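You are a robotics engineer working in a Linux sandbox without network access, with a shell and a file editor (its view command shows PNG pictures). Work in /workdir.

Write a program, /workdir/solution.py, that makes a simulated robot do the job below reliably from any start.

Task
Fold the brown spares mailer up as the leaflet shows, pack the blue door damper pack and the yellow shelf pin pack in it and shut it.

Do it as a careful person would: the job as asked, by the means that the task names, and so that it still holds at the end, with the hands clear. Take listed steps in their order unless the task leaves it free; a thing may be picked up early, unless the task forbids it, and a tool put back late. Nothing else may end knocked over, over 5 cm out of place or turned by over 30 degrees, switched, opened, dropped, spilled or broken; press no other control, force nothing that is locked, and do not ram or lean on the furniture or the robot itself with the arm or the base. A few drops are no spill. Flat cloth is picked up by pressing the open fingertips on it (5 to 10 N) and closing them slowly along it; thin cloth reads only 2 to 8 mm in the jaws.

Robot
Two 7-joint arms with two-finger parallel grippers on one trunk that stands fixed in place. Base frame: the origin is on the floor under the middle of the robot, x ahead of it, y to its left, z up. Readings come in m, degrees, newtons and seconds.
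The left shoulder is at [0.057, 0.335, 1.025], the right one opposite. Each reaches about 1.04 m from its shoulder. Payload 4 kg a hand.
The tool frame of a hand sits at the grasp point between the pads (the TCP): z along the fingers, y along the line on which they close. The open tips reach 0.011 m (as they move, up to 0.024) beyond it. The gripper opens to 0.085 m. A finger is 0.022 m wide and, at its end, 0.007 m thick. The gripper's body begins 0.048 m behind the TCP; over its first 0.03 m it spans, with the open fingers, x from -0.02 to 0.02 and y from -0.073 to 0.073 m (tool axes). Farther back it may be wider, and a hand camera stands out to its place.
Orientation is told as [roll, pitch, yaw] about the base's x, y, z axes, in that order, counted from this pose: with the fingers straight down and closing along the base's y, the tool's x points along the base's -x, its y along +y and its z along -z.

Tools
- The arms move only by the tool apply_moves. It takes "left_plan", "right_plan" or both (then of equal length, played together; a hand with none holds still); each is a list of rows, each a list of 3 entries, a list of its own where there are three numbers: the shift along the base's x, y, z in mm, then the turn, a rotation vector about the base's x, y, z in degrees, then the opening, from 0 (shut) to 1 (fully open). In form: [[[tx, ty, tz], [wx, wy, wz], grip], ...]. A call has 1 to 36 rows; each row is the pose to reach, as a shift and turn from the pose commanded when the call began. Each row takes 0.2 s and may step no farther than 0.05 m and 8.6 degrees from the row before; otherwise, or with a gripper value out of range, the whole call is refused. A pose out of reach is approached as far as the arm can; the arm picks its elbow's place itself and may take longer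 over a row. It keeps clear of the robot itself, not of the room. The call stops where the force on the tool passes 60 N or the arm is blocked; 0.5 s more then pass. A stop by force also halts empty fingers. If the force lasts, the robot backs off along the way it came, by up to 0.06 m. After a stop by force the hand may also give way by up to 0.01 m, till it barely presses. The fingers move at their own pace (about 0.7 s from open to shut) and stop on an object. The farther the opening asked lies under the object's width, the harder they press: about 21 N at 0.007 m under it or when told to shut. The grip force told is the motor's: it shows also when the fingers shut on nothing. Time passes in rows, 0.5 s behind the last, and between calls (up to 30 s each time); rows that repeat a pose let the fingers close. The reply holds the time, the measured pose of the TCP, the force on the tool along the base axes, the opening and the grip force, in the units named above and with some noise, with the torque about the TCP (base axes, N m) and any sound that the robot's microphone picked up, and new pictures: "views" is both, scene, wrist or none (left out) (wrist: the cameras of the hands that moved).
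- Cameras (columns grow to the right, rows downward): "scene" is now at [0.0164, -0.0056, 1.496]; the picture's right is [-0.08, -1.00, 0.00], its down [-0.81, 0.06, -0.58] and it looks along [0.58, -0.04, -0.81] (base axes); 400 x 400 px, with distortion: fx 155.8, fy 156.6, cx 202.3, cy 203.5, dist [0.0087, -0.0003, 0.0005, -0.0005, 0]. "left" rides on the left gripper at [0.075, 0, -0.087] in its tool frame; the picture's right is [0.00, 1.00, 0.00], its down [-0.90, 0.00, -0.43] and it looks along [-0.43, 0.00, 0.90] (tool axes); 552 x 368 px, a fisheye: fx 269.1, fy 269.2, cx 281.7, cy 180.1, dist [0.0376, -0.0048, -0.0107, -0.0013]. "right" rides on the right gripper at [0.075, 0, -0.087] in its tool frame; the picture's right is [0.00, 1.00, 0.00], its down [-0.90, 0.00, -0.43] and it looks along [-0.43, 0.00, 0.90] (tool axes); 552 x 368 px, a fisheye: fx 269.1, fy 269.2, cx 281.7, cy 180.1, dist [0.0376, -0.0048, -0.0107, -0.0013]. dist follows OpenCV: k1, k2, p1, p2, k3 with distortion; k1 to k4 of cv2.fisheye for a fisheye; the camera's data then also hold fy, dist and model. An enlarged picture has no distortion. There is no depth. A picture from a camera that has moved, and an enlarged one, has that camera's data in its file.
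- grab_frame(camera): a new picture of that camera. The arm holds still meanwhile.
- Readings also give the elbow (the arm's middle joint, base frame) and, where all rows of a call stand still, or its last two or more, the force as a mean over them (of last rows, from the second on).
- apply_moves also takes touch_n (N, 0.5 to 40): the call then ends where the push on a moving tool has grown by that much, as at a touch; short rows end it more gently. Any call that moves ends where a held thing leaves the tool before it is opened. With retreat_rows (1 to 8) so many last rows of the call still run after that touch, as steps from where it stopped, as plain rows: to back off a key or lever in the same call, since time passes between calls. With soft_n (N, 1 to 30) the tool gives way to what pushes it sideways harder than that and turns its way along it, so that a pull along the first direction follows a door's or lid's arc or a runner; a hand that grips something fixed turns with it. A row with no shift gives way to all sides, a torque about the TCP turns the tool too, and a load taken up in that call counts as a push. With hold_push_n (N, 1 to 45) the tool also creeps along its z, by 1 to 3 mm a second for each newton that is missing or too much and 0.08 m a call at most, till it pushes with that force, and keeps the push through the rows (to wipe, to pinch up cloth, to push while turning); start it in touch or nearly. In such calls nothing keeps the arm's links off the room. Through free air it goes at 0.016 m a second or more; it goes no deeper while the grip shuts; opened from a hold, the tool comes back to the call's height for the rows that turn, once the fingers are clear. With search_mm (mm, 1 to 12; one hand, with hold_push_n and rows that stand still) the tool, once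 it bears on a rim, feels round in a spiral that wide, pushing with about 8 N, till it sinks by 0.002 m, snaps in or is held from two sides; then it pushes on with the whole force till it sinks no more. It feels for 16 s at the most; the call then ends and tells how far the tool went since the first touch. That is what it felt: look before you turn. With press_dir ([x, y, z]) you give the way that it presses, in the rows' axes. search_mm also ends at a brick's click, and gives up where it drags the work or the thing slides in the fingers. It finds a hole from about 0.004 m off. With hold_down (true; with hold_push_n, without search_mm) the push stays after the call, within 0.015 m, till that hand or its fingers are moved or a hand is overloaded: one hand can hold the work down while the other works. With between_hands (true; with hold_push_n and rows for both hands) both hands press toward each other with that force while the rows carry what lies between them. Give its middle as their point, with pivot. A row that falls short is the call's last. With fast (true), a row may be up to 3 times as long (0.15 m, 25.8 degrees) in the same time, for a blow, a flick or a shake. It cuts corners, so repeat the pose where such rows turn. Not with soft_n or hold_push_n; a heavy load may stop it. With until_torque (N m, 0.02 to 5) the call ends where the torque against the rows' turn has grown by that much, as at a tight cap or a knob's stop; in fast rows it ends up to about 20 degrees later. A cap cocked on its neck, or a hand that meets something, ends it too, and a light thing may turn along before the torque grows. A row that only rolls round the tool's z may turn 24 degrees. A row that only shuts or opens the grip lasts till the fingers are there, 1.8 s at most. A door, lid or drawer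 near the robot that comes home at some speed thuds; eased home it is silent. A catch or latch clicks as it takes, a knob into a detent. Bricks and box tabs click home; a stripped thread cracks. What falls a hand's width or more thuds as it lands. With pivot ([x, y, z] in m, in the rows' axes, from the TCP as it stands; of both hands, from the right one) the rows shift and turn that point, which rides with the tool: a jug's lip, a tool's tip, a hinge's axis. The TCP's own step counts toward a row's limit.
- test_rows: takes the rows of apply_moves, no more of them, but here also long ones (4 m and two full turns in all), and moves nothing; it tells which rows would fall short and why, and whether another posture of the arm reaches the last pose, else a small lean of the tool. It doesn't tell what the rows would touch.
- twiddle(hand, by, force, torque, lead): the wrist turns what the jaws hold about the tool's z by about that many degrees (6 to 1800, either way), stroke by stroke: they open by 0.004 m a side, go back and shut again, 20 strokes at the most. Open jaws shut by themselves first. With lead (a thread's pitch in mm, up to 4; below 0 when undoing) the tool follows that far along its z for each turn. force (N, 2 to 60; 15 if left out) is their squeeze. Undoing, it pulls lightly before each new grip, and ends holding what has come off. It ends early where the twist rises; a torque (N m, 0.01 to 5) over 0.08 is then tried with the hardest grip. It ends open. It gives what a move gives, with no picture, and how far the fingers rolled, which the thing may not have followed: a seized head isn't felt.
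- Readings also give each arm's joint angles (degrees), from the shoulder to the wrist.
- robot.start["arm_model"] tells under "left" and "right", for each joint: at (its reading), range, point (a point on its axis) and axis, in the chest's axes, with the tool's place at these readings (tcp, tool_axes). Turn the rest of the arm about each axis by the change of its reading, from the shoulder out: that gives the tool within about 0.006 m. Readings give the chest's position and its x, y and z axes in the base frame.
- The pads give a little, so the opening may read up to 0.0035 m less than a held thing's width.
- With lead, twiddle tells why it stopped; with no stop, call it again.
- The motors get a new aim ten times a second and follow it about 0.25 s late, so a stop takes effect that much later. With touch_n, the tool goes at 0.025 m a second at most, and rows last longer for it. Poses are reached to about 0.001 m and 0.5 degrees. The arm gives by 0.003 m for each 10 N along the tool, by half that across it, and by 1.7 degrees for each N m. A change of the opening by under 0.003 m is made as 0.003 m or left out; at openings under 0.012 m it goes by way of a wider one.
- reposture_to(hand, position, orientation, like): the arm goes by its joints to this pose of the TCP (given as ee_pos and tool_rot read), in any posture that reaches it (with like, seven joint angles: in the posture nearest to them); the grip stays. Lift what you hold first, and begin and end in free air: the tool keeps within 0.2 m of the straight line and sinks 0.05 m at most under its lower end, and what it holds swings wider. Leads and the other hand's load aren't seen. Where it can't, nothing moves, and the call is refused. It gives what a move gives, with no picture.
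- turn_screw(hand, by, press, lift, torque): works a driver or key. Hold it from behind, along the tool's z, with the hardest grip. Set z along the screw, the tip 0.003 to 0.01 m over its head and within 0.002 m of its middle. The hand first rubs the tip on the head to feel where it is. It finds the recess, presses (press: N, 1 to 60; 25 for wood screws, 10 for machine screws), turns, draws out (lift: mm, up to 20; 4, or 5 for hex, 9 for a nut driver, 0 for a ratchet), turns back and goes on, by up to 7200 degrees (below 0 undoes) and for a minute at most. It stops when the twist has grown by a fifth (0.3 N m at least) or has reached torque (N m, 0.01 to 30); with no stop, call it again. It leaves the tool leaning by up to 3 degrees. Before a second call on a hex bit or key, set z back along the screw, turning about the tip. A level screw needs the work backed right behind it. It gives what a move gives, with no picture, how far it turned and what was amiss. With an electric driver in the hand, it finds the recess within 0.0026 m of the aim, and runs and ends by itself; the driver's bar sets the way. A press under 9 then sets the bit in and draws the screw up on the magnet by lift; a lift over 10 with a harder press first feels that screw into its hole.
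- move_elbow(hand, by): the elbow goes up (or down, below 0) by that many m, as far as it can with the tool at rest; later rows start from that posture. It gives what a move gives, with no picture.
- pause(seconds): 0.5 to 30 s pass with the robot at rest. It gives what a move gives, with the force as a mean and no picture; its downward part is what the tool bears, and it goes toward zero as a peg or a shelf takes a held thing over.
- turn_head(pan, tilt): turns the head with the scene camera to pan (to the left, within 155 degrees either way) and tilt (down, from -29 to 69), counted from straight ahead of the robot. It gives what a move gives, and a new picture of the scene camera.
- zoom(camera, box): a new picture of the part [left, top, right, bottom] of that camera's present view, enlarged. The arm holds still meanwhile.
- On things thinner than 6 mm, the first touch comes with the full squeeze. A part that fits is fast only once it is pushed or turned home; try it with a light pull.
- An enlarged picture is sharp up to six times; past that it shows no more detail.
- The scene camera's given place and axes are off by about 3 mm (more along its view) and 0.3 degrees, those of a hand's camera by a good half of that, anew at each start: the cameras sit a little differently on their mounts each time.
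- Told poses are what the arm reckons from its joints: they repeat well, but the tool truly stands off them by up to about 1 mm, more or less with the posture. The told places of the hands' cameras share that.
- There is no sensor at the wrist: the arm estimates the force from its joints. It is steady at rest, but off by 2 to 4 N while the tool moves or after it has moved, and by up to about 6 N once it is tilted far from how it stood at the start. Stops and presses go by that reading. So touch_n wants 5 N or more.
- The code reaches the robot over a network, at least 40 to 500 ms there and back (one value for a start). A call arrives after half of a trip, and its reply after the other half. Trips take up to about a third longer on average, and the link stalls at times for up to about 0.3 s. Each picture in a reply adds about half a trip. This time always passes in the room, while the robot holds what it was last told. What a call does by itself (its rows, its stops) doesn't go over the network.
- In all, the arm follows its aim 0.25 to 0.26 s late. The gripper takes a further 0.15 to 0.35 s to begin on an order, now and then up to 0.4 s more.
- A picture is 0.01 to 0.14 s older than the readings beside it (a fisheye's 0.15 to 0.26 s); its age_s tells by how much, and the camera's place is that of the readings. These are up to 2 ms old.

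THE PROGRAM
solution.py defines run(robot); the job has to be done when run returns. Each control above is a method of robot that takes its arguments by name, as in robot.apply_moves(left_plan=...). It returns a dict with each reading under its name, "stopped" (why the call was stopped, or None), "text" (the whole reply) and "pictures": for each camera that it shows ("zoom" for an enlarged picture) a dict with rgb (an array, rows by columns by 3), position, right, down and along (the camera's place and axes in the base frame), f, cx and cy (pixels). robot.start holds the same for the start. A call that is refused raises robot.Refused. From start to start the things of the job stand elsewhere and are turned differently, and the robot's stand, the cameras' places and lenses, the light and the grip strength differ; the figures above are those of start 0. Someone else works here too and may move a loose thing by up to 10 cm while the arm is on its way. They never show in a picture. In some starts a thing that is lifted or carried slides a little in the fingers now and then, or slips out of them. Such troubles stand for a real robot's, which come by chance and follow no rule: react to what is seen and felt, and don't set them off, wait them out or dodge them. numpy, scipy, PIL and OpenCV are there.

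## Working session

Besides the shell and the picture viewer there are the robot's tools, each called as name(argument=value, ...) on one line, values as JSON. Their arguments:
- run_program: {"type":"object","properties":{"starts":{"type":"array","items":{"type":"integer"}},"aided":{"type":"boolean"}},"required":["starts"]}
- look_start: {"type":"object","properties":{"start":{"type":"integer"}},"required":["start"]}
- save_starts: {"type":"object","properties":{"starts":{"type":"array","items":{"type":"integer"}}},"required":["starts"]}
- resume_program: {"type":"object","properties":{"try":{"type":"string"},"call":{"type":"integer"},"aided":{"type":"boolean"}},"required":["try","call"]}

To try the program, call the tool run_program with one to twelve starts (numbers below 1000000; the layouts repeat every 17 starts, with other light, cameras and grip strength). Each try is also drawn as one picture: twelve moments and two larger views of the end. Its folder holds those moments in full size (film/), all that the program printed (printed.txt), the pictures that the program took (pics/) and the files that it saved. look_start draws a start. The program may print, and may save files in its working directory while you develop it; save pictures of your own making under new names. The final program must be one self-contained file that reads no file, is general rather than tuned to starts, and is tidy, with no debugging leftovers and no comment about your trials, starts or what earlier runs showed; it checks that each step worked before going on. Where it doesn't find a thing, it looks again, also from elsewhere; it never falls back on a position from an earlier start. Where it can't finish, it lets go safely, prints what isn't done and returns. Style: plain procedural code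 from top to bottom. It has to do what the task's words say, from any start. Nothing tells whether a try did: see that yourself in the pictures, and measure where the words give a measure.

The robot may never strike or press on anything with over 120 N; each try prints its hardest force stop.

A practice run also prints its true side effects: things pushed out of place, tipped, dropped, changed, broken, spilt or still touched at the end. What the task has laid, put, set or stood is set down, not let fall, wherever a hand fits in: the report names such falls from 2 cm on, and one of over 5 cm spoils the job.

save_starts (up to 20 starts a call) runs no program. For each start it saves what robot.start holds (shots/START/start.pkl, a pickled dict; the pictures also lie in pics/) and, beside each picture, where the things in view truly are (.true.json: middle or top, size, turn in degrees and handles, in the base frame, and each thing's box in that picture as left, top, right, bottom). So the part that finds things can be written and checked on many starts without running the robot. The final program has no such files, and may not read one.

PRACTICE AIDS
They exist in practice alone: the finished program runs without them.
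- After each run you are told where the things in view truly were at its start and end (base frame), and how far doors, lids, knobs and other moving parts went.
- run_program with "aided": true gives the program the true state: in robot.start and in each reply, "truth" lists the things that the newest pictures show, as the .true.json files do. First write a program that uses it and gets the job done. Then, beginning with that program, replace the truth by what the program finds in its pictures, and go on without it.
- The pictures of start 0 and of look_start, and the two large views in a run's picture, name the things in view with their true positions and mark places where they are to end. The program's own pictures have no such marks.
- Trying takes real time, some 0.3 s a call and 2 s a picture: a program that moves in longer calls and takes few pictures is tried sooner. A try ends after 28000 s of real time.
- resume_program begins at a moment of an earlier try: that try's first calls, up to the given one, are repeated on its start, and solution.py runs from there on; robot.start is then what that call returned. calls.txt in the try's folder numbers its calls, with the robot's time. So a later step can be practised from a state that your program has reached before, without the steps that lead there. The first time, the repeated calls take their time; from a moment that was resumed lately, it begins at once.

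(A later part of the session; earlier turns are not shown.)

```bash
cd /workdir && cat lib.py const.py && cat mk2.sh lg.sh
```

```text
import re
from itertools import permutations, product

import numpy as np
import cv2
from scipy.optimize import least_squares
from scipy.spatial.transform import Rotation

HANDS = ("left", "right")
DOWN = np.diag([-1.0, 1.0, -1.0])
S = {}


class Trouble(Exception):
    """A motion went wrong; the hands back off and it is tried again."""


class Unfinished(Exception):
    """A step cannot be done."""


def turned(v, degrees):
    c, s = np.cos(np.radians(degrees)), np.sin(np.radians(degrees))
    return np.array([c * v[0] - s * v[1], s * v[0] + c * v[1], *v[2:]], float)


def heading(v):
    return np.degrees(np.arctan2(v[1], v[0]))


def wrapped(degrees):
    return (degrees + 180.0) % 360.0 - 180.0


def pose(tip, yaw, grip, lean=(0, 0)):
    return np.array([*tip, *lean, yaw, grip], float)


def tip_length(grip):
    s = np.clip((grip * 42.5 + 7.7) / 57.15, 0, 1)
    return 24 - 25.36 * (0.9909 - np.sqrt(1 - s * s))


def tool_of(p):
    axes = (Rotation.from_rotvec([-p[4], p[3], 0], degrees=True)
            * Rotation.from_euler("z", p[5], degrees=True)).as_matrix() @ DOWN
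    return p[:3] - axes[:, 2] * tip_length(p[6]), axes


def measured(hand):
    reply, aim = S["reply"], S["aim"][hand]
    axes = Rotation.from_euler("xyz", reply[hand + "_tool_rot"], degrees=True).as_matrix() @ DOWN
    back = -axes[:, 2]
    lean = back[:2] * np.degrees(np.arccos(min(back[2], 1))) / max(np.hypot(*back[:2]), 1e-9)
    upright = Rotation.from_rotvec([lean[1], -lean[0], 0], degrees=True).as_matrix() @ axes
    yaw = heading(-upright[:, 0])
    tip = np.array(reply[hand + "_ee_pos"]) * 1000 + axes[:, 2] * tip_length(aim[6])
    return pose(tip, aim[5] + wrapped(yaw - aim[5]), aim[6], lean)


def force(hand):
    return np.array(S["reply"][hand + "_contact_force"])


def width(hand):
    return S["reply"][hand + "_gripper_width"] * 1000


def call(name, **arguments):
    S["reply"] = getattr(S["robot"], name)(**arguments)
    return S["reply"]


def begin(robot):
    S.update(robot=robot, reply=robot.start, aim={}, bends={}, packs={}, offset=np.zeros(3))
    for hand, sign in zip(HANDS, (-1, 1)):
        yaw = sign * (robot.start[hand + "_joint angles"][6] - 145)
        S["aim"][hand] = pose((0, 0, 0), yaw, min(1, width(hand) / 85))
        S["aim"][hand] = measured(hand)


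def move(left=None, right=None, step=45.0, turn=8.2, rest=0, careful=False, **options):
    paths = {h: w for h, w in zip(HANDS, (left, right)) if w is not None}
    now = {h: S["aim"][h] for h in paths}
    rows, legs = [], []
    for i in range(max(map(len, paths.values()))):
        goal = {h: w[min(i, len(w) - 1)] for h, w in paths.items()}
        count = 1
        while True:
            leg = [{h: now[h] + (goal[h] - now[h]) * j / count for h in paths} for j in range(count + 1)]
            worst = 0
            for h in paths:
                places, axes = zip(*(tool_of(row[h]) for row in leg))
                turns = Rotation.from_matrix(np.array(axes))
                worst = max(worst, np.linalg.norm(np.diff(places, axis=0), axis=1).max() / step,
                            np.degrees((turns[1:] * turns[:-1].inv()).magnitude().max()) / turn)
            if worst <= 1.0001:
                break
            count = max(count + 1, int(count * worst))
        rows += leg[1:]
        legs += [i] * count
        now = goal
    rows += rows[-1:] * rest
    legs += legs[-1:] * rest
    while rows:
        plans, count = {}, min(36, len(rows))
        for h in paths:
            place0, axes0 = tool_of(S["aim"][h])
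            plans[h] = []
            for row in rows[:count]:
                place, axes = tool_of(row[h])
                spin = Rotation.from_matrix(axes @ axes0.T).as_rotvec(degrees=True)
                if np.linalg.norm(spin) > 168:
                    break
                plans[h].append([(place - place0).tolist(), spin.tolist(), float(np.clip(row[h][6], 0, 1))])
            count = len(plans[h])
        reply = call("apply_moves", **{h + "_plan": plans[h][:count] for h in paths}, **options)
        before = dict(S["aim"])
        S["aim"].update(rows[count - 1])
        if reply["stopped"]:
            S["aim"] = {h: measured(h) for h in HANDS}
            if careful:
                return False
            if "left the tool" not in reply["stopped"]:
                raise Trouble(reply["stopped"])
            count = int(re.search(r"in row (\d+)", reply["text"]).group(1))
            return move(**{h: [row.get(h, before[h]) for row in rows[count - 1:]] for h in HANDS}, step=step, turn=turn)
        short = re.search(r"out of reach.*?row (\d+)", reply["text"])
        if short:
            row = min(int(short.group(1)), count) - 1
            S["aim"].update({h: measured(h) if h + " hand out of reach" in reply["text"] else rows[row][h] for h in paths})
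            if legs[row] < legs[-1]:
                return move(**{h: w[legs[row] + 1:] or w[-1:] for h, w in paths.items()}, step=step, turn=turn, rest=rest, careful=careful, **options)
            if max(np.linalg.norm(S["aim"][h][:3] - rows[-1][h][:3]) for h in paths) < 15:
                return True
            if careful:
                return False
            raise Trouble("a pose is out of reach")
        rows, legs = rows[count:], legs[count:]
    return True


def shifted(hand, by=(0, 0, 0), grip=None):
    p = S["aim"][hand].copy()
    p[:3] += by
    if grip is not None:
        p[2] -= tip_length(grip) - tip_length(p[6])
        p[6] = grip
    return p


YAWS = {"left": 145, "right": -145}
HIGH = 260
NEAREST = 195
SHOULDER = np.array([58.0, -335.0, 1025.0])
LEFT_SHOULDER = SHOULDER * [1, -1, 1]
UPPER_ARM, FOREARM, HAND = 421, 314, 309.5
STRETCH = 705
PACKING = (0, 220, (440, 485))
PACK = np.array([90.0, 46.0, 17.0])
SPOTS = [(s * x, y) for s in (-1, 1) for x, y in ((125, 0), (175, 0), (100, -25), (70, -70), (60, 80), (55, 170), (80, 180))] + [
    (0, -35), (0, -70), (0, 150), (0, 200)]
# The angles that a crease can take, then those at which it counts as folded.
CREASE_LIMITS = {"front": (0, 125, 72, 115), "back": (0, 125, 72, 115), "front ear": (-70, 125, 65, 120), "back ear": (-70, 125, 65, 120),
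                 "outer": (0, 93, 80, 100), "top": (0, 105, 72, 108), "inner": (0, 105, 81, 108), "wing": (0, 125, 70, 115),
                 "tuck": (0, 125, 36, 80), "lid": (-20, 95, 84, 100)}
#!/bin/bash
cd /workdir; cat lib.py const.py model.py vision.py main.py "$@" > solution.py; python3 -m py_compile solution.py && echo built
#!/bin/bash
# lg.sh RUN from to [width]
sed -n "$2,$3p" /workdir/runs/$1/log.txt | sed 's/; the commanded pose.*//; s/stopped in //' | cut -c1-${4:-170}
```

```bash
cd /workdir && sed -n 255,372p main.py
```

```text
    move(right=way + [push(110, 50), push(122, 52, 20), push(132, 52, 10)], step=25)
    move(right=[push(a, 55, 5) for a in range(140, 171, 10)], step=6)
    for angle in range(175, 191, 5):
        move(right=[push(angle, 55, 5)], step=6)
        if force("right")[2] > 40:
            break
    call("pause", seconds=6)
    move(right=[push(150, 52, 10), push(130, 50, 15), push(110, 50), push(90, 50), push(70, 50), finger(130, 50)])
    move(left=[on_flap(20), on_flap(110)], right=[finger(150, 100, 20), finger(190, HIGH, 0)])
    S["bends"].update({wall: 97, (wall + " ear", 1): -45, (wall + " ear", -1): -45})
    if wall == "back":
        S["bends"].update(front=84, lid=-4)


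def carry(goal):
    """Pinches the front wall and slides the mailer to goal."""
    box = S["box"].copy()
    turn = wrapped(goal[2] - box[2])
    lid_flat = S["bends"].get("back", 0) < 45
    turns = [turn] if abs(turn) < 150 else [turn % 360] if lid_flat else [turn, turn - 360 * np.sign(turn)]
    yaw, turn = min(((box[2] % 180 - k, t) for t in turns for k in (0, 180, 360)),
                    key=lambda o: max(abs(o[0] + 150), abs(o[0] + o[1] + 150)))
    count = int(abs(turn) / 16) + 1
    way = np.linspace(box, [*goal[:2], box[2] + turn], count + 1)
    way = [np.array([clear_x(x, [angle - 8, angle + 8]), y, angle]) for x, y, angle in way if count > 1] + [way[-1]]

    def grasp(b, z, grip):
        return pose([*(b[:2] + turned([0, -56.4], b[2])), S["table"] + z], yaw + b[2] - box[2], grip)

    move(right=[grasp(box, HIGH, 0.55), grasp(box, 24, 0.55)])
    move(right=[grasp(box, 24, 0)], rest=4)
    if not 0.8 < width("right") < 7:
        raise Trouble("the right hand missed the front wall")
    move(right=[grasp(b, 25, 0) for b in way], step=25, careful=True)
    hand = S["aim"]["right"]
    reached = box[2] + hand[5] - yaw
    S["box"] = np.array([*(hand[:2] + turned([0, 56.4], reached)), wrapped(reached)])
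    S["bends"]["front"] = 90
    move(right=[grasp([*S["box"][:2], reached], 24, 0.55)], rest=3)


def is_folded(crease):
    low, high = CREASE_LIMITS[kind(crease)][2:]
    return low <= S["bends"].get(crease, 0) <= high


def clamping(side, z, grip):
    return frame(0, side)("left", [-46 - 0.14 * z, -56.4, z], 180, grip, (-8, 0))


def clamp(side):
    """The left hand grips the front wall and presses the mailer on the bench; the right one goes to its end."""
    at = frame(0, side)
    move(left=[parked(clamping(side, 0, 0.4)), at("left", [-170, -70, 170], 180, 0.4), clamping(side, 110, 0.4), clamping(side, 14, 0.4)],
         right=[at("right", [200, -60, HIGH], -90, 0), at("right", [200, -60, 120], -90, 0, (20, 0))])
    move(left=[clamping(side, 8, 0.1), clamping(side, 8, 0)], rest=3)
    if not 0.8 < width("left") < 7:
        raise Trouble("the left hand missed the front wall")
    move(left=[clamping(side, -6, 0)], step=5)


def unclamp(side):
    move(left=[clamping(side, 6, 0)], step=6)
    move(left=[clamping(side, 10, 0.4)], rest=3)
    move(left=[clamping(side, 110, 0.4), frame(0, side)("left", [-170, -70, 170], 180, 0.4)])


def fold_ears(side):
    """Strokes both ears of one end far into the mailer, so that they spring back to square."""
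    at = frame(0, side)
    clamp(side)
    for end, wall, swing, deepest in ((1, "back", -22, 39), (-1, "front", 0, 36.5)):
        def finger(x, y, z=21, share=1):
            return at("right", [x, end * y, z], swing * share - 90, 0, turned([53, 0], swing * share))

        if is_folded((wall + " ear", side)):
            continue
        move(right=[finger(190, 115, 40, 0), finger(124, 115, 13, 0)])
        move(right=[finger(125, 85, 13, 0), finger(130, 68, 13, 0), finger(127, 52, 13, 0), finger(114, 37, 16, 0.5)]
             + [finger(*p) for p in ((97, 26), (86, 18), (75, 18), (64, 27), (60, deepest))], step=12, rest=2)
        move(right=[finger(64, 25), finger(77, 17), finger(112, 20), finger(190, 30, 40)], step=20)
        S["bends"][wall + " ear", side] = 90
    unclamp(side)
    S["bends"].update(front=90, back=83)


def press_home(side):
    """Leans the hand along the side wall that it pinches and presses the tabs into their slots with the palm."""
    x = side * turned(measured("right")[:2] - S["box"][:2], -S["box"][2])[0]

    def astride(y, z, gap, lean=42):
        return frame(0, side)("right", [x, y, z], -90, gap / 85, (0, -lean))

    move(right=[astride(-25, 12, 14, 0)], rest=2)
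    move(right=[astride(-5, 18, 14, 14), astride(30, 24, 14)], step=10, turn=5)
    move(right=[astride(30, 24, 0)], rest=3)
    move(right=[astride(30, 6, 0)], step=3, rest=1)
    for z in range(6, -16, -3):
        move(right=[astride(30, z, 15)], step=2, rest=2)
        if force("right")[2] > 40:
            break
    move(right=[astride(30, 18, 15)], step=5)
    move(right=[astride(30, 18, 30)], rest=3)
    move(right=[astride(-5, 35, 30, 14), astride(-25, 60, 30, 0), astride(-40, 130, 30, 0)], step=25)


def roll_side(side):
    """Lifts one side wall and rolls its inner wall down over the ears; tells whether the jaws closed on all three layers."""
    at = frame(0, side)

    def jaws(x, z, gap, lean):
        return at("right", corner([x, -25, z], lean, -gap / 2), -90, gap / 85, (lean, 0))

    def lift(angle):
        return at("right", corner(under_panel(93.2, angle, 105, -25), 45, -34.5), -90, 55 / 85, (45, 0))

    def finger(x, y):
        return at("right", [x, y, 132], -90, 0, (53, 0))
```

```bash
cd /workdir && cat model.py vision.py; cat dev2.py dev3.py dev4.py; ls runs | tail -30
```

```text
def mirrored(points):
    return points + [(-x, y) for x, y in reversed(points)]


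def blank():
    """Each panel: its parent, a point on its crease, the way it lies from that crease, and its outline in the flat blank."""
    panels = {
        "floor": (None, None, None, mirrored([(93.2, -56.4), (93.2, 56.4)])),
        "front": ("floor", (0, -56.4), (0, -1), mirrored([(90, -56.4), (90, -115.5), (11, -115.5), (8, -107.7), (0.1, -104.5)])),
        "back": ("floor", (0, 56.4), (0, 1), mirrored([(90, 56.4), (90, 115.6)])),
        "lid": ("back", (0, 115.6), (0, 1), mirrored([(82.3, 115.6), (82.3, 225.1)])),
        "tuck": ("lid", (0, 225.1), (0, 1), mirrored([(77.2, 225.1), (77.2, 256), (75.5, 264.4), (70.8, 271.6), (63.6, 276.3), (55.2, 278)])),
    }
    for s in (1, -1):
        def sided(points):
            return [(s * x, y) for x, y in points]
        for wall, t in (("front", -1), ("back", 1)):
            panels[wall + " ear", s] = (wall, (s * 90, 0), (s, 0), sided([(90, t * 59.7), (142.2, t * 59.7), (142.2, t * 97.5), (118, t * 113), (90, t * 113)]))
        panels["outer", s] = ("floor", (s * 93.2, 0), (s, 0), sided([(93.2, -57.8), (152.3, -57.8), (152.3, 57.8), (93.2, 57.8)]))
        panels["top", s] = (("outer", s), (s * 152.3, 0), (s, 0), sided([(152.3, -53.7), (159.1, -53.7), (159.1, 53.7), (152.3, 53.7)]))
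        panels["inner", s] = (("top", s), (s * 159.1, 0), (s, 0), sided([(159.1, -53.7), (215.5, -50.8), (215.5, 50.8), (159.1, 53.7)]))
        panels["wing", s] = ("lid", (s * 82.3, 0), (s, 0), sided([(82.3, 117), (95, 121), (106.5, 129), (119.5, 144.8), (131.6, 164), (131.6, 201), (82.3, 219)]))
    return panels


PANELS = blank()
SLOTS = [[(s * 84.3, t * 17.8), (s * 89, t * 17.8), (s * 89, t * 41.5), (s * 84.3, t * 41.5)] for s in (1, -1) for t in (1, -1)]


def kind(crease):
    return crease if isinstance(crease, str) else crease[0]


def folded(bends):
    """Where each panel of the flat blank comes to lie, as a turn and a shift, with the creases bent by these angles."""
    places = {}
    for name, (parent, point, way, _) in PANELS.items():
        if parent is None:
            places[name] = np.eye(3), np.zeros(3)
            continue
        turn = cv2.Rodrigues(np.array([way[1], -way[0], 0]) * np.radians(bends.get(name, 0)))[0]
        point = np.array([*point, 1.5])
        above, shift = places[parent]
        places[name] = above @ turn, above @ (point - turn @ point) + shift
    return places


def shape(bends):
    """The corners of each panel's middle plane in the mailer's frame."""
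    return {name: np.array([(x, y, 1.5) for x, y in PANELS[name][3]]) @ turn.T + shift for name, (turn, shift) in folded(bends).items()}


def rim_points(outlines, faces):
    """Points every few mm along these outlines, on these faces of the card, each with the step to the next."""
    rows = []
    for corners in map(np.array, outlines):
        for a, b in zip(corners, np.roll(corners, -1, 0)):
            count = max(round(np.linalg.norm(b - a) / 5), 1)
            rows += [[(*(a + (b - a) * (i + 0.5) / count), z), (*((b - a) / count), 0)] for i in range(count) for z in faces]
    return np.array(rows)


def on_creases(name):
    """For each crease of this panel, which of its rim points lie on it."""
    points = RIMS[name][:, 0, :2]
    marks = {}
    for other, (parent, point, way, _) in PANELS.items():
        if parent is not None and name in (other, parent):
            u, v = np.int32(points + np.multiply(way, 2) + 300.5).T
            marks[other] = (np.abs((points - point) @ way) < 0.1) & (AREAS[other][v, u] > 0)
    return marks


AREAS = {name: cv2.fillPoly(np.zeros((600, 600), np.uint8), [np.int32((np.array(panel[3]) + 300) * 8)], 1, shift=3)
         for name, panel in PANELS.items()}
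RIMS = {name: rim_points([panel[3]], (0, 3)) for name, panel in PANELS.items()}
RIMS["floor"] = np.vstack([RIMS["floor"], rim_points(SLOTS, (3,))])
CREASES = {name: on_creases(name) for name in PANELS}


def as_view(shot, offset=np.zeros(3)):
    axes = np.array([shot["right"], shot["down"], shot["along"]])
    return dict(rgb=shot["rgb"], axes=axes, place=np.array(shot["position"]) * 1000 + offset @ axes, f=shot["f"],
                centre=np.array([shot["cx"], shot["cy"]]), clear=np.ones(shot["rgb"].shape[:2], np.uint8), edges={})


def project(view, points):
    local = (points - view["place"]) @ view["axes"].T
    return local[..., :2] / np.maximum(local[..., 2:], 1) * view["f"] + view["centre"]


def hide_fingers(view, p, gap):
    place, axes = tool_of(p)
    tip = tip_length(gap / 85)
    for s in (1, -1):
        for part in (((-1, -1), (8, -1), (15, 10), (15, 50), (-1, 50)), ((0, 36), (18, 36), (50, 64), (50, 75), (-gap / 2, 75), (-gap / 2, 62))):
            corners = np.array([(x, s * (gap / 2 + y), tip - back) for x in (-12, 12) for y, back in part])
            cv2.fillConvexPoly(view["clear"], cv2.convexHull(np.int32(project(view, place + corners @ axes.T))), 0)


def edge_maps(view, scale):
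    """For twelve directions, how far an edge stands out from its surroundings at each pixel of the picture, so much shrunk."""
    if scale not in view["edges"]:
        def shrunk(image):
            return cv2.resize(np.float32(image), None, fx=1 / scale, fy=1 / scale, interpolation=cv2.INTER_AREA)

        colours = np.log(shrunk(view["rgb"]) + 12) @ np.float32([[0.33, 2], [0.34, 0], [0.33, -2]])
        x, y = np.meshgrid(np.arange(-6, 7), np.arange(-6, 7))
        maps = []
        for a in np.radians(np.arange(0, 180, 15)):
            along, across = x * np.cos(a) + y * np.sin(a), y * np.cos(a) - x * np.sin(a)
            kernel = across * np.exp(-across ** 2 / 1.6 - along ** 2 / 12)
            maps.append(np.linalg.norm(cv2.filter2D(colours, -1, kernel / np.abs(kernel).sum()), axis=2))
        around = cv2.GaussianBlur(np.mean(maps, axis=0), (0, 0), 3)
        maps = np.clip((maps - around) / (around + 0.012), -0.5, 2) * (shrunk(view["clear"]) > 0.99)
        maps[:, [0, -1]] = maps[:, :, [0, -1]] = 0
        view["edges"][scale] = maps
    return view["edges"][scale]


def visible_rims(view, spot, bends):
    """The rim points and steps of the mailer that the camera can see, in the base's axes, from the middle of its floor."""
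    turn = cv2.Rodrigues(np.radians([0, 0, spot[3]]))[0]
    eye = (view["place"] - spot[:3]) @ turn
    places = folded(bends)
    rims = []
    for name, (axes, shift) in places.items():
        share = np.ones(len(RIMS[name]))
        for crease, marks in CREASES[name].items():
            share[marks] = np.clip(abs(bends.get(crease, 0)) / 80 - 0.3, 0, 0.5)
        rims.append(np.dstack([RIMS[name][:, 0] @ axes.T + shift, RIMS[name][:, 1] @ axes.T * share[:, None]]).transpose(0, 2, 1)[share > 0])
    rims = np.vstack(rims)
    seen = np.ones(len(rims), bool)
    for name, (axes, shift) in places.items():
        points, source = (rims[:, 0] - shift) @ axes - [0, 0, 1.5], (eye - shift) @ axes - [0, 0, 1.5]
        behind = np.flatnonzero(points[:, 2] * source[2] < -0.01)
        share = points[behind, 2:] / (points[behind, 2:] - source[2])
        u, v = np.clip(points[behind, :2] * (1 - share) + source[:2] * share + 300.5, 0, 599).astype(int).T
        seen[behind[AREAS[name][v, u] > 0]] = False
    return rims[seen] @ turn.T


def support(view, scale, rims, middles):
    """How well the picture bears out these rims, laid at each of these middles."""
    maps = edge_maps(view, scale)
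    middle = np.mean(middles, axis=0)
    steps = project(view, middle + rims[:, 0] + rims[:, 1]) - project(view, middle + rims[:, 0])
    lengths = np.minimum(np.linalg.norm(steps, axis=1) * np.linalg.norm(middle - view["place"]) / view["f"], np.linalg.norm(rims[:, 1], axis=1))
    direction = np.round(np.degrees(np.arctan2(steps[:, 1], steps[:, 0])) / 15).astype(int) % 12
    x, y, z = (np.add.outer(a, b) for a, b in zip(np.float32(view["axes"] @ (middles - view["place"]).T), np.float32(view["axes"] @ rims[:, 0].T)))
    rows, columns = maps.shape[1:]
    z = np.maximum(z, 1)
    u = np.clip((x / z * view["f"] + view["centre"][0] + 0.5) / scale - 0.5, 0, columns - 1)
    v = np.clip((y / z * view["f"] + view["centre"][1] + 0.5) / scale - 0.5, 0, rows - 1) + direction * rows
    return cv2.remap(maps.reshape(-1, columns), np.float32(u), np.float32(v), cv2.INTER_LINEAR) @ lengths


def best_spots(view, scale, spot, bends, span, step, turns, heights=(0,)):
    """Tries the mailer on a grid round spot (x, y, bench height, yaw); gives each turn's best support and place, best first."""
    ticks = np.arange(-span, span + 0.01, step)
    shifts = np.stack(np.meshgrid(ticks, ticks, heights), axis=-1).reshape(-1, 3)
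    shifts[:, :2] += shifts[:, 2:] * (view["place"] - spot[:3])[:2] / (view["place"][2] - spot[2])
    found = []
    for turn in turns:
        stride = 1 if len(shifts) < 500 else 3 if len(shifts) < 5000 else 7
        scores = stride * support(view, scale, visible_rims(view, spot + [0, 0, 0, turn], bends)[::stride], spot[:3] + shifts)
        found.append((scores.max(), spot + [*shifts[scores.argmax()], turn]))
    return sorted(found, key=lambda f: -f[0])


def settled(view, spot, bends, scales, rising=False):
    """The best support and place near spot, found on ever finer pictures."""
    for scale in scales:
        step = 0.5 * scale * np.linalg.norm(spot[:3] - view["place"]) / view["f"]
        rise = np.arange(-2, 3) * 1.5 * step if rising else (0,)
        for _ in range(5):
            before = spot
            score, spot = best_spots(view, scale, spot, bends, 4 * step, step, np.arange(-2, 3) * 0.4 * step, rise)[0]
            if np.allclose(before, spot):
                break
    return score, spot


def coverage(view, spot, bends):
    """The edge strength along all visible rims, each pixel taken once, less what a true rim must at least show."""
    maps = edge_maps(view, 1)
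    rims = visible_rims(view, spot, bends)
    ends = np.stack([project(view, spot[:3] + rims[:, 0] + s * rims[:, 1]) for s in (-0.5, 0.5)], axis=1)
    steps = ends[:, 1] - ends[:, 0]
    direction = np.round(np.degrees(np.arctan2(steps[:, 1], steps[:, 0])) / 15).astype(int) % 12
    canvas = np.zeros(maps.shape[1:], np.uint8)
    for d in np.unique(direction):
        cv2.polylines(canvas, np.int32(ends[direction == d] * 16), False, int(d) + 1, shift=4)
    canvas = cv2.dilate(canvas, np.ones((3, 3))) * view["clear"]
    v, u = np.nonzero(canvas)
    return (maps[canvas[v, u] - 1, v, u] - 0.35).sum()


def best_bend(view, spot, bends, names, angles):
    """The angle of these creases that the picture bears out best; of near equals, the nearest to the one expected."""
    def merit(angle):
        return coverage(view, spot, {**bends, **dict.fromkeys(names, angle)}) - 0.2 * abs(angle - bends.get(names[0], 0))
    return dict.fromkeys(names, float(max(angles, key=merit)))


def loose(bends):
    """The bent creases that no rolled side wall holds."""
    rolled = [s for s in (1, -1) if bends.get(("inner", s), 0) > 80]
    held = [(name, s) for s in rolled for name in ("front ear", "back ear", "outer", "top", "inner")] + ["front", "back"] * len(rolled)
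    return [name for name in bends if name not in held]


def fitted(view, spot, bends, doubtful, rising):
    """Support, place and bends of the mailer in a picture: it may have been shifted, and the doubtful creases may stand anyhow."""
    bends = dict(bends)
    starts = [spot] + [s for _, s in best_spots(view, 4, spot, bends, 130, 5, range(-45, 46, 3))[:4]]
    spot = max((settled(view, s, bends, (3, 2, 1), rising) for s in starts), key=lambda f: f[0])[1]
    for stride, scanned in ((2, ()), (1, ()), (2, doubtful), (1, ())):
        for names in scanned:
            bends.update(best_bend(view, spot, bends, names, [bends.get(names[0], 0), *np.arange(*CREASE_LIMITS[kind(names[0])][:2], 2)]))
        for name in loose(bends):
            bends.update(best_bend(view, spot, bends, [name], bends[name] + stride * np.arange(-4, 5)))
        score, spot = settled(view, spot, bends, (1,), rising)
    return score, spot, bends


def on_plane(view, pixels, height):
    rays = np.column_stack([(pixels - view["centre"]) / view["f"], np.ones(len(pixels))]) @ view["axes"]
    return view["place"] + rays * (height - view["place"][2]) / np.minimum(rays[:, 2:], -1e-3)


def quality(view, score, spot, bends):
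    """The support for each mm of rim: about 0.7 and more for a true fit."""
    return score / np.linalg.norm(visible_rims(view, spot, bends)[:, 1], axis=1).sum()


def searched(view, bends, heights):
    """The best support and place for the mailer anywhere before the robot."""
    middle = np.array([600.0, 0, np.mean(heights), 0])
    found = best_spots(view, 3, middle, bends, 350, 9, range(0, 360, 5), np.subtract(heights, middle[2]))
    return max((settled(view, spot, bends, (3, 2, 1), len(heights) > 1) for _, spot in found[:10]), key=lambda f: f[0])


def right_edge(view, spot):
    """The y of the bench's right edge: the outermost change of colour along a line that runs straight ahead, clear of the blank."""
    ys = np.arange(spot[1] + 30, spot[1] - 450, -2.0)
    x, y = np.meshgrid(spot[0] + np.arange(-200, 700, 4.0), ys)
    pixels = np.float32(project(view, np.dstack([x, y, np.full_like(x, spot[2])])))
    colours = np.log(np.float32(cv2.remap(view["rgb"], pixels, None, cv2.INTER_LINEAR, borderMode=cv2.BORDER_REPLICATE)) + 12)
    hues = colours - 0.85 * colours.mean(axis=2, keepdims=True)
    card = cv2.dilate(np.max(list(AREAS.values()), axis=0), np.ones((25, 25)))
    u, v = np.clip(turned([x - spot[0], y - spot[1]], -spot[3]) + 300, 0, 599).astype(int)
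    hues[card[v, u] > 0] = np.nan
    steps = np.linalg.norm(np.nanmedian(hues[6:] - hues[:-6], axis=1), axis=1)
    if steps.max() < 0.045:
        return None
    last = np.flatnonzero(steps >= 0.045)[-1]
    near = slice(max(last - 9, 0), last + 4)
    return np.average(ys[3:-3][near], weights=steps[near] ** 2)


def pack_corners(pack, base):
    """The eight corners of a pack (x, y, yaw, width) that lies flat or on its long side at this height."""
    size = np.array([PACK[0], pack[3], PACK[1] + PACK[2] - pack[3]])
    return np.array([turned(size * (x, y, z), pack[2]) + [*pack[:2], base] for x in (-0.5, 0.5) for y in (-0.5, 0.5) for z in (0, 1)])


def blobs(view, colour):
    """The pixels of each patch of this colour, once alone and once with the white that adjoins it."""
    logs = np.log(cv2.GaussianBlur(np.float32(view["rgb"]), (0, 0), 0.6) + 12)
    logs -= np.median(logs.reshape(-1, 3), axis=0)
    tinted = logs[..., 2] - logs[..., 0] > 0.65 if colour == "blue" else logs[..., 1] - logs[..., 2] > 0.36
    for mask in (tinted, tinted | (logs[..., 2] > 0.6)):
        labels = cv2.connectedComponents(cv2.dilate(np.uint8(mask), np.ones((3, 3))))[1]
        for label in np.flatnonzero(np.bincount(labels[tinted], minlength=1) > 25):
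            yield np.argwhere((labels == label) & mask)[:, ::-1]


def seen_pack(view, colour, base):
    """Fits a pack's outline to each blob of its colour on the bench; gives the best one's misfit in mm and its place."""
    ways = np.array([turned([1, 0], a) for a in range(0, 360, 15)]).T
    best = np.inf, None
    for pixels in blobs(view, colour):
        middle = on_plane(view, (pixels.min(axis=0) + pixels.max(axis=0))[None] / 2, base + 10)[0]
        pixel = (middle - view["place"]) @ view["axes"][2] / view["f"]
        if not (500 < len(pixels) * pixel ** 2 < 8000 and middle[0] < 1100 and -30 < middle[1] - S["edge"] < 520):
            continue
        extent = (pixels @ ways).max(axis=0) + 0.5
        for across, yaw in product(PACK[1:], (30, 90, 150)):
            fit = least_squares(lambda p: ((project(view, pack_corners([*p, across], base)) @ ways).max(axis=0) - extent) * pixel,
                                [*middle[:2], yaw], loss="soft_l1", max_nfev=30)
            misfit = np.abs(fit.fun).mean() + (across < PACK[1])
            if misfit < best[0]:
                best = misfit, np.array([*fit.x, across])
    return best


# ---- development helpers
import time, pickle, inspect
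np.set_printoptions(precision=1, suppress=True, linewidth=200)
T = {}
def absorb(r):
    for t in r.get('truth', []) or []:
        T[t['name'].replace('brown spares mailer ', '')] = t
def short(n): return ''.join(w[0] for w in n.split()).upper() if n != 'lid' else 'lid'
def angles(r):
    seen = {t['name'].replace('brown spares mailer ', ''): t for t in r.get('truth', []) or []}
    m = seen.get('brown spares mailer')
    out = {short(n): round(t['now']) for n, t in sorted(seen.items()) if 'now' in t}
    if m: out['M'] = ([round(1000 * c) for c in m['centre']], round(m['yaw']), m['tilt'])
    for n, t in seen.items():
        if n.endswith('pack'): out[n[0]] = ([round(1000 * c) for c in t['centre']], round(t['yaw']), t['tilt'])
    old = S.setdefault('old', {}); new = {k: v for k, v in out.items() if old.get(k, 0) != v}; old.update(out)
    return ' '.join(f'{k}={v}'.replace(' ', '') for k, v in new.items())
def where():
    return '/'.join(f.function for f in inspect.stack(0)[2:9][::-1] if f.function not in ('move', 'call', 'run', 'work', '<module>', '_run_code', 'run_path', '_run_module_code', 'attempt', 'fold', 'as_view', 'fitted', 'seen_pack', 'sighted'))
def call(name, **arguments):
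    r = getattr(S["robot"], name)(**arguments)
    if 'clock' in r: S["reply"] = r
    absorb(r); S['n'] = S.get('n', 0) + 1
    with open('log.txt', 'a') as f:
        if 'left_elbow' in r:
            hs = [h for h in HANDS if h + '_plan' in arguments] or HANDS
            loc = lambda v: turned(v, -S['box'][2]) if 'box' in S else v
            org = np.array([*S['box'][:2], S['table']]) if 'box' in S else 0
            extra = ' '.join(l for l in r['text'].split('\n') if not l.startswith(('hardest', 'stops so', 'left_', 'right_', 'chest', 'head', 'clock', 'left joint', 'right joint'))).strip()
            print(S['n'], f"{r['clock']:.0f}", where(), *[f"{h[0]}{np.round(loc(measured(h)[:3] - org)).astype(int)} F{np.round(loc(force(h))).astype(int)} w{width(h):.0f}".replace('[ ', '[').replace('  ', ' ').replace('  ', ' ') for h in hs], angles(r), ('STOP ' if r['stopped'] else '') + extra[:260], file=f)
        else: print(S['n'], name, where(), angles(r), file=f)
    if 'left_elbow' in r:
        with open('joints.txt', 'a') as f:
            print(S['n'], *[f"{h[0]} {np.round(measured(h)[:6]).astype(int)} el {np.round(np.array(r[h + '_elbow']) * 1000).astype(int)} j {np.round(r[h + '_joint angles']).astype(int)}" for h in HANDS], file=f)
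    return r
def keep(tag, pics):
    S['k'] = S.get('k', 0) + 1
    pickle.dump(dict(tag=tag, n=S['n'], pics=pics, truth=dict(T), reply={k: v for k, v in S['reply'].items() if k not in ('pictures', 'truth')},
        state={k: S[k] for k in ('box', 'bends', 'edge', 'table', 'ahead', 'packs', 'aim') if k in S}), open(f'look{S["k"]:02d}.pkl', 'wb'))


NAMES={'front wall':'front','back wall':'back','lid':'lid','tuck flap':'tuck'}
for w_,s_ in (('left',-1),('right',1)):
    NAMES.update({f'{w_} front ear':('front ear',s_),f'{w_} back ear':('back ear',s_),f'{w_} outer wall':('outer',s_),f'{w_} wall top':('top',s_),f'{w_} inner wall':('inner',s_),f'{w_} lid wing':('wing',s_)})
def note(*a):
    with open('looks.txt','a') as f: print(S.get('n'),f"{S['reply']['clock']:.0f}s",*a,file=f)
def nm(k): return k if isinstance(k,str) else ''.join(w[0] for w in k[0].split())+'%+d'%k[1]
def keep(tag, pics, **more):
    S['k'] = S.get('k', 0) + 1
    pickle.dump(dict(tag=tag, n=S['n'], pics=pics, truth=dict(T), reply={k: v for k, v in S['reply'].items() if k not in ('pictures', 'truth')},
        state={k: S[k] for k in ('box', 'bends', 'edge', 'table', 'ahead', 'packs', 'aim', 'offset') if k in S}, **more), open(f'look{S["k"]:02d}.pkl', 'wb'))
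_as_view, _fitted, _seen_pack, _run, _survey = as_view, fitted, seen_pack, run, survey
def as_view(shot, *a):
    if shot['f'] > 230: keep(where(), dict(zoom=shot) if a else dict(scene=shot))
    return _as_view(shot, *a)
def fitted(view, spot, bends, doubtful, rising):
    score, new, b = r = _fitted(view, spot, bends, doubtful, rising)
    m = T.get('brown spares mailer'); true = {NAMES[n]: t['now'] for n, t in T.items() if n in NAMES}
    err = '' if not m else np.array([*turned(new[:2] - np.array(m['centre'][:2]) * 1000, -new[3]), new[2] - 730, wrapped(new[3] - m['yaw'])])
    note(f"#{S['k']}", where()[:34], 'q%.2f' % quality(view, *r), np.round(new).astype(int), 'err', err, ' '.join(f"{nm(k)}={b[k]:.0f}" + (f"/{true[k]:.0f}" if k in true else '') for k in b if any(k in g for g in doubtful) or abs(b[k] - true.get(k, b[k])) > 7))
    return r
def seen_pack(view, colour, base):
    m, p = r = _seen_pack(view, colour, base); t = [x for n, x in T.items() if n.startswith(colour)]
    if m < 7: note(f"#{S['k']}", where()[:34], colour, 'm%.1f' % m, np.round(p).astype(int), *([np.array([*(p[:2] - np.array(t[0]['centre'][:2]) * 1000), wrapped(2 * (p[2] - t[0]['yaw'])) / 2])] if t else []))
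    return r
def survey():
    _survey(); note('table %.1f edge %.0f ahead %.0f offset' % (S['table'], S['edge'], S['ahead']), S['offset'], 'true edge', round(T['mailer leaflet']['centre'][1] * 1000 - 530) if T else '')
def run(robot):
    absorb(robot.start); t0 = time.time(); _run(robot); note('real', round(time.time() - t0))


# belief offsets stand in for someone moving a thing while the arm is on its way
PLANS = {96: {('slide', 1): (-60, 60, 15), ('fold_ears', 1): (50, -60, 10), ('put_in', 1): (25, 0), ('put_in', 3): (20, 60)},
         -71: {('raise_wall', 1): (40, -70, 10), ('carry', 3): (-70, 40, 0), ('draw_near', 1): (0, 70), ('put_in', 1): (0, 28), ('shut_lid', 1): (-40, -40, 0)}}
_attempt = attempt
def attempt(motion, *arguments):
    S.setdefault('plan', PLANS.get(round(S['robot'].start['truth'][0]['yaw']), {}))
    n = S.setdefault('count', {}); n[motion.__name__] = n.get(motion.__name__, 0) + 1
    d = S['plan'].get((motion.__name__, n[motion.__name__]))
    if d:
        note('DISTURB', motion.__name__, d); print('DISTURB', motion.__name__, d)
        if len(d) == 3: S['box'] = S['box'] + d
        else: S['packs'][arguments[0]][:2] += turned(d, S['packs'][arguments[0]][2])
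    return _attempt(motion, *arguments)
032_start9
033_start18
033_start19
033_start20
033_start41
034_start20
035_start20
036_start20
036_start21
036_start25
036_start26
036_start27
036_start34
037_start11
038_start24
038_start28
038_start31
038_start51
039_start37
039_start39
039_start40
039_start43
039_start44
039_start46
039_start47
039_start49
040_start38
040_start49
040_start52
040_start53
```

```bash
cd /workdir && sed -n 372,420p main.py; grep -n "put_in\|shut_lid" runs/040_start53/log.txt | cut -c1-230 | tail -40
```

```text
        return at("right", [x, y, 132], -90, 0, (53, 0))

    clamp(side)
    if S["bends"].get(("outer", -side), 0) < 45:
        move(right=[finger(190, 115), finger(120, 115)])
        move(right=[finger(120, 57)], step=12)
        move(right=[finger(120, 85), finger(200, 60)])
    move(right=[jaws(260, 60, 55, 45), jaws(255, -42, 55, 45), jaws(205, -42, 55, 45)])
    move(right=[lift(a) for a in range(0, 91, 15)], step=22)
    for k in ((70, 98, 55, 45), (56, 80, 53, 37), (50, 62, 50, 23), (55, 42, 42, 14), (60, 28, 36, 6),
              (64, 17, 32, 0), (70, 10, 26, 0), (79, 9, 16, 0), (90, 9, 0, 0)):
        move(right=[jaws(*k)], step=10, turn=5, rest=1)
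    for x in (94, 98, 102):
        if width("right") < 13:
            break
        move(right=[jaws(x, 9, 0, 0)], step=4, rest=2)
    pinched = width("right") < 13
    if pinched:
        press_home(side)
    else:
        move(right=[jaws(75, 12, 30, 0)], rest=2)
        move(right=[jaws(75, 80, 30, 0)])
    unclamp(side)
    S["bends"].update(dict.fromkeys(["front", "back"] + [(name, side) for name in ("front ear", "back ear", "outer", "top", "inner")], 90))
    return pinched


def fold_wing(side):
    """The left hand holds the lid while the right one strokes a wing far over, so that it springs back to square."""
    at = frame(0, side)

    def hold(z, grip):
        return at("left", [5 - 0.18 * (z - 150), 56.4, z], 180, grip, (-10, 0))

    def finger(x, y):
        return at("right", [x, y, 128], -90, 0, (65, 0))

    aside = at("left", [-190, -40, 270], 180, 0.5)
    move(left=[parked(aside), aside, hold(270, 0.5), hold(156, 0.5)],
         right=[at("right", [200, -40, HIGH], -90, 0), finger(200, -20), finger(190, 95), finger(119, 95)])
    move(left=[hold(152, 0)], rest=4)
    if not 0.8 < width("left") < 7:
        raise Trouble("the left hand missed the lid")
    move(left=[hold(146, 0)], step=5)
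    move(right=[finger(*p) for p in ((119, 72), (117, 52), (106, 37), (90, 26), (78, 18), (67, 18), (56, 27), (52, 39))],
         step=12, rest=2)
    move(right=[finger(56, 25), finger(69, 10), finger(90, -15), finger(190, -30)], step=20)
    move(left=[hold(156, 0.5)], rest=3)
    move(left=[hold(270, 0.5), aside])
265:265 701 pack_up/put_in r[335 -144 182] F[-2 -1 0] w68  
266:266 703 pack_up/put_in r[341 -143 30] F[-1 0 0] w68  
267:267 704 pack_up/put_in r[340 -143 5] F[0 0 1] w68  
268:268 707 pack_up/put_in r[339 -144 10] F[-2 -1 -1] w45 b=([786,-170,739],-176,0) 
269:269 713 pack_up/put_in r[235 -111 42] F[0 0 -1] w45 b=([725,-130,786],16,29) 
270:270 718 pack_up/put_in r[-18 -7 82] F[-1 0 -1] w45 b=([452,-57,814],-89,0) 
271:271 722 pack_up/put_in r[-18 4 15] F[-1 0 2] w45 lid=-2 M=([470,-33,731],1,0) b=([452,-44,762],-89,28) STOP stopped in row 15 (right hand): the force on the tool changed by as much as was asked; the commanded pose now lies on 
272:272 724 pack_up/put_in r[-18 4 15] F[-1 1 1] w54 b=([453,-42,741],-89,0) 
273:273 725 pack_up/put_in r[-19 -3 52] F[0 0 0] w54  
274:274 726 pack_up/put_in r[27 -4 56] F[-1 -1 0] w0  
275:275 730 pack_up/put_in r[-5 3 12] F[-3 1 0] w0 M=([463,-34,731],0,0) b=([420,-42,741],-83,0) 
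276:276 732 pack_up/put_in r[-1 -61 257] F[0 0 -1] w47 TF=49 
289:289 773 pack_up/put_in r[259 -2 30] F[0 1 0] w69  
290:290 775 pack_up/put_in r[258 -2 5] F[-1 1 2] w68  
291:291 777 pack_up/put_in r[258 -4 11] F[0 1 2] w45 y=([721,-35,739],-100,0) 
292:292 781 pack_up/put_in r[19 -8 81] F[0 0 0] w45 y=([482,-42,814],-89,0) 
293:293 785 pack_up/put_in r[19 5 9] F[-2 0 4] w45 y=([482,-30,742],-89,0) 
294:294 787 pack_up/put_in r[19 4 8] F[-2 1 1] w54 b=([419,-42,741],-83,0) y=([482,-30,741],-89,0) 
295:295 788 pack_up/put_in r[19 -3 51] F[-1 0 0] w54 b=([418,-42,741],-83,0) 
296:296 791 pack_up/put_in r[ 0 -60 261] F[-1 0 -1] w46  
299:299 801 shut_lid/steady l[-101 -21 70] F[2 0 2] w0 r[70 0 257] F[-1 0 1] w42  
300:300 802 shut_lid/steady l[-95 -23 60] F[-9 8 30] w0 LBE=91 b=([419,-42,741],-83,0) y=([483,-30,741],-89,0) 
301:301 804 shut_lid r[10 46 200] F[0 1 2] w25 LFE=91 lid=0 TF=50 M=([463,-34,731],1,0) 
302:302 810 shut_lid r[10 -23 97] F[-1 -4 6] w41 lid=55 RLW=88 TF=111 M=([464,-34,731],1,0) 
303:303 813 shut_lid r[ 9 -23 70] F[-1 -3 6] w59 lid=70 TF=104 
304:304 818 shut_lid r[10 -69 52] F[-4 4 30] w86 lid=83 RLW=89 TF=96 M=([465,-36,731],0,0) b=([420,-43,741],-83,0) y=([484,-32,741],-90,0) 
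305:305 821 shut_lid r[10 -76 142] F[-1 1 1] w85 BW=91 lid=82 TF=97 M=([466,-38,731],-1,0) b=([421,-45,741],-85,0) y=([485,-35,741],-91,0) 
306:306 823 shut_lid/unsteady l[-140 90 200] F[0 -1 1] w0 LFE=90 
```

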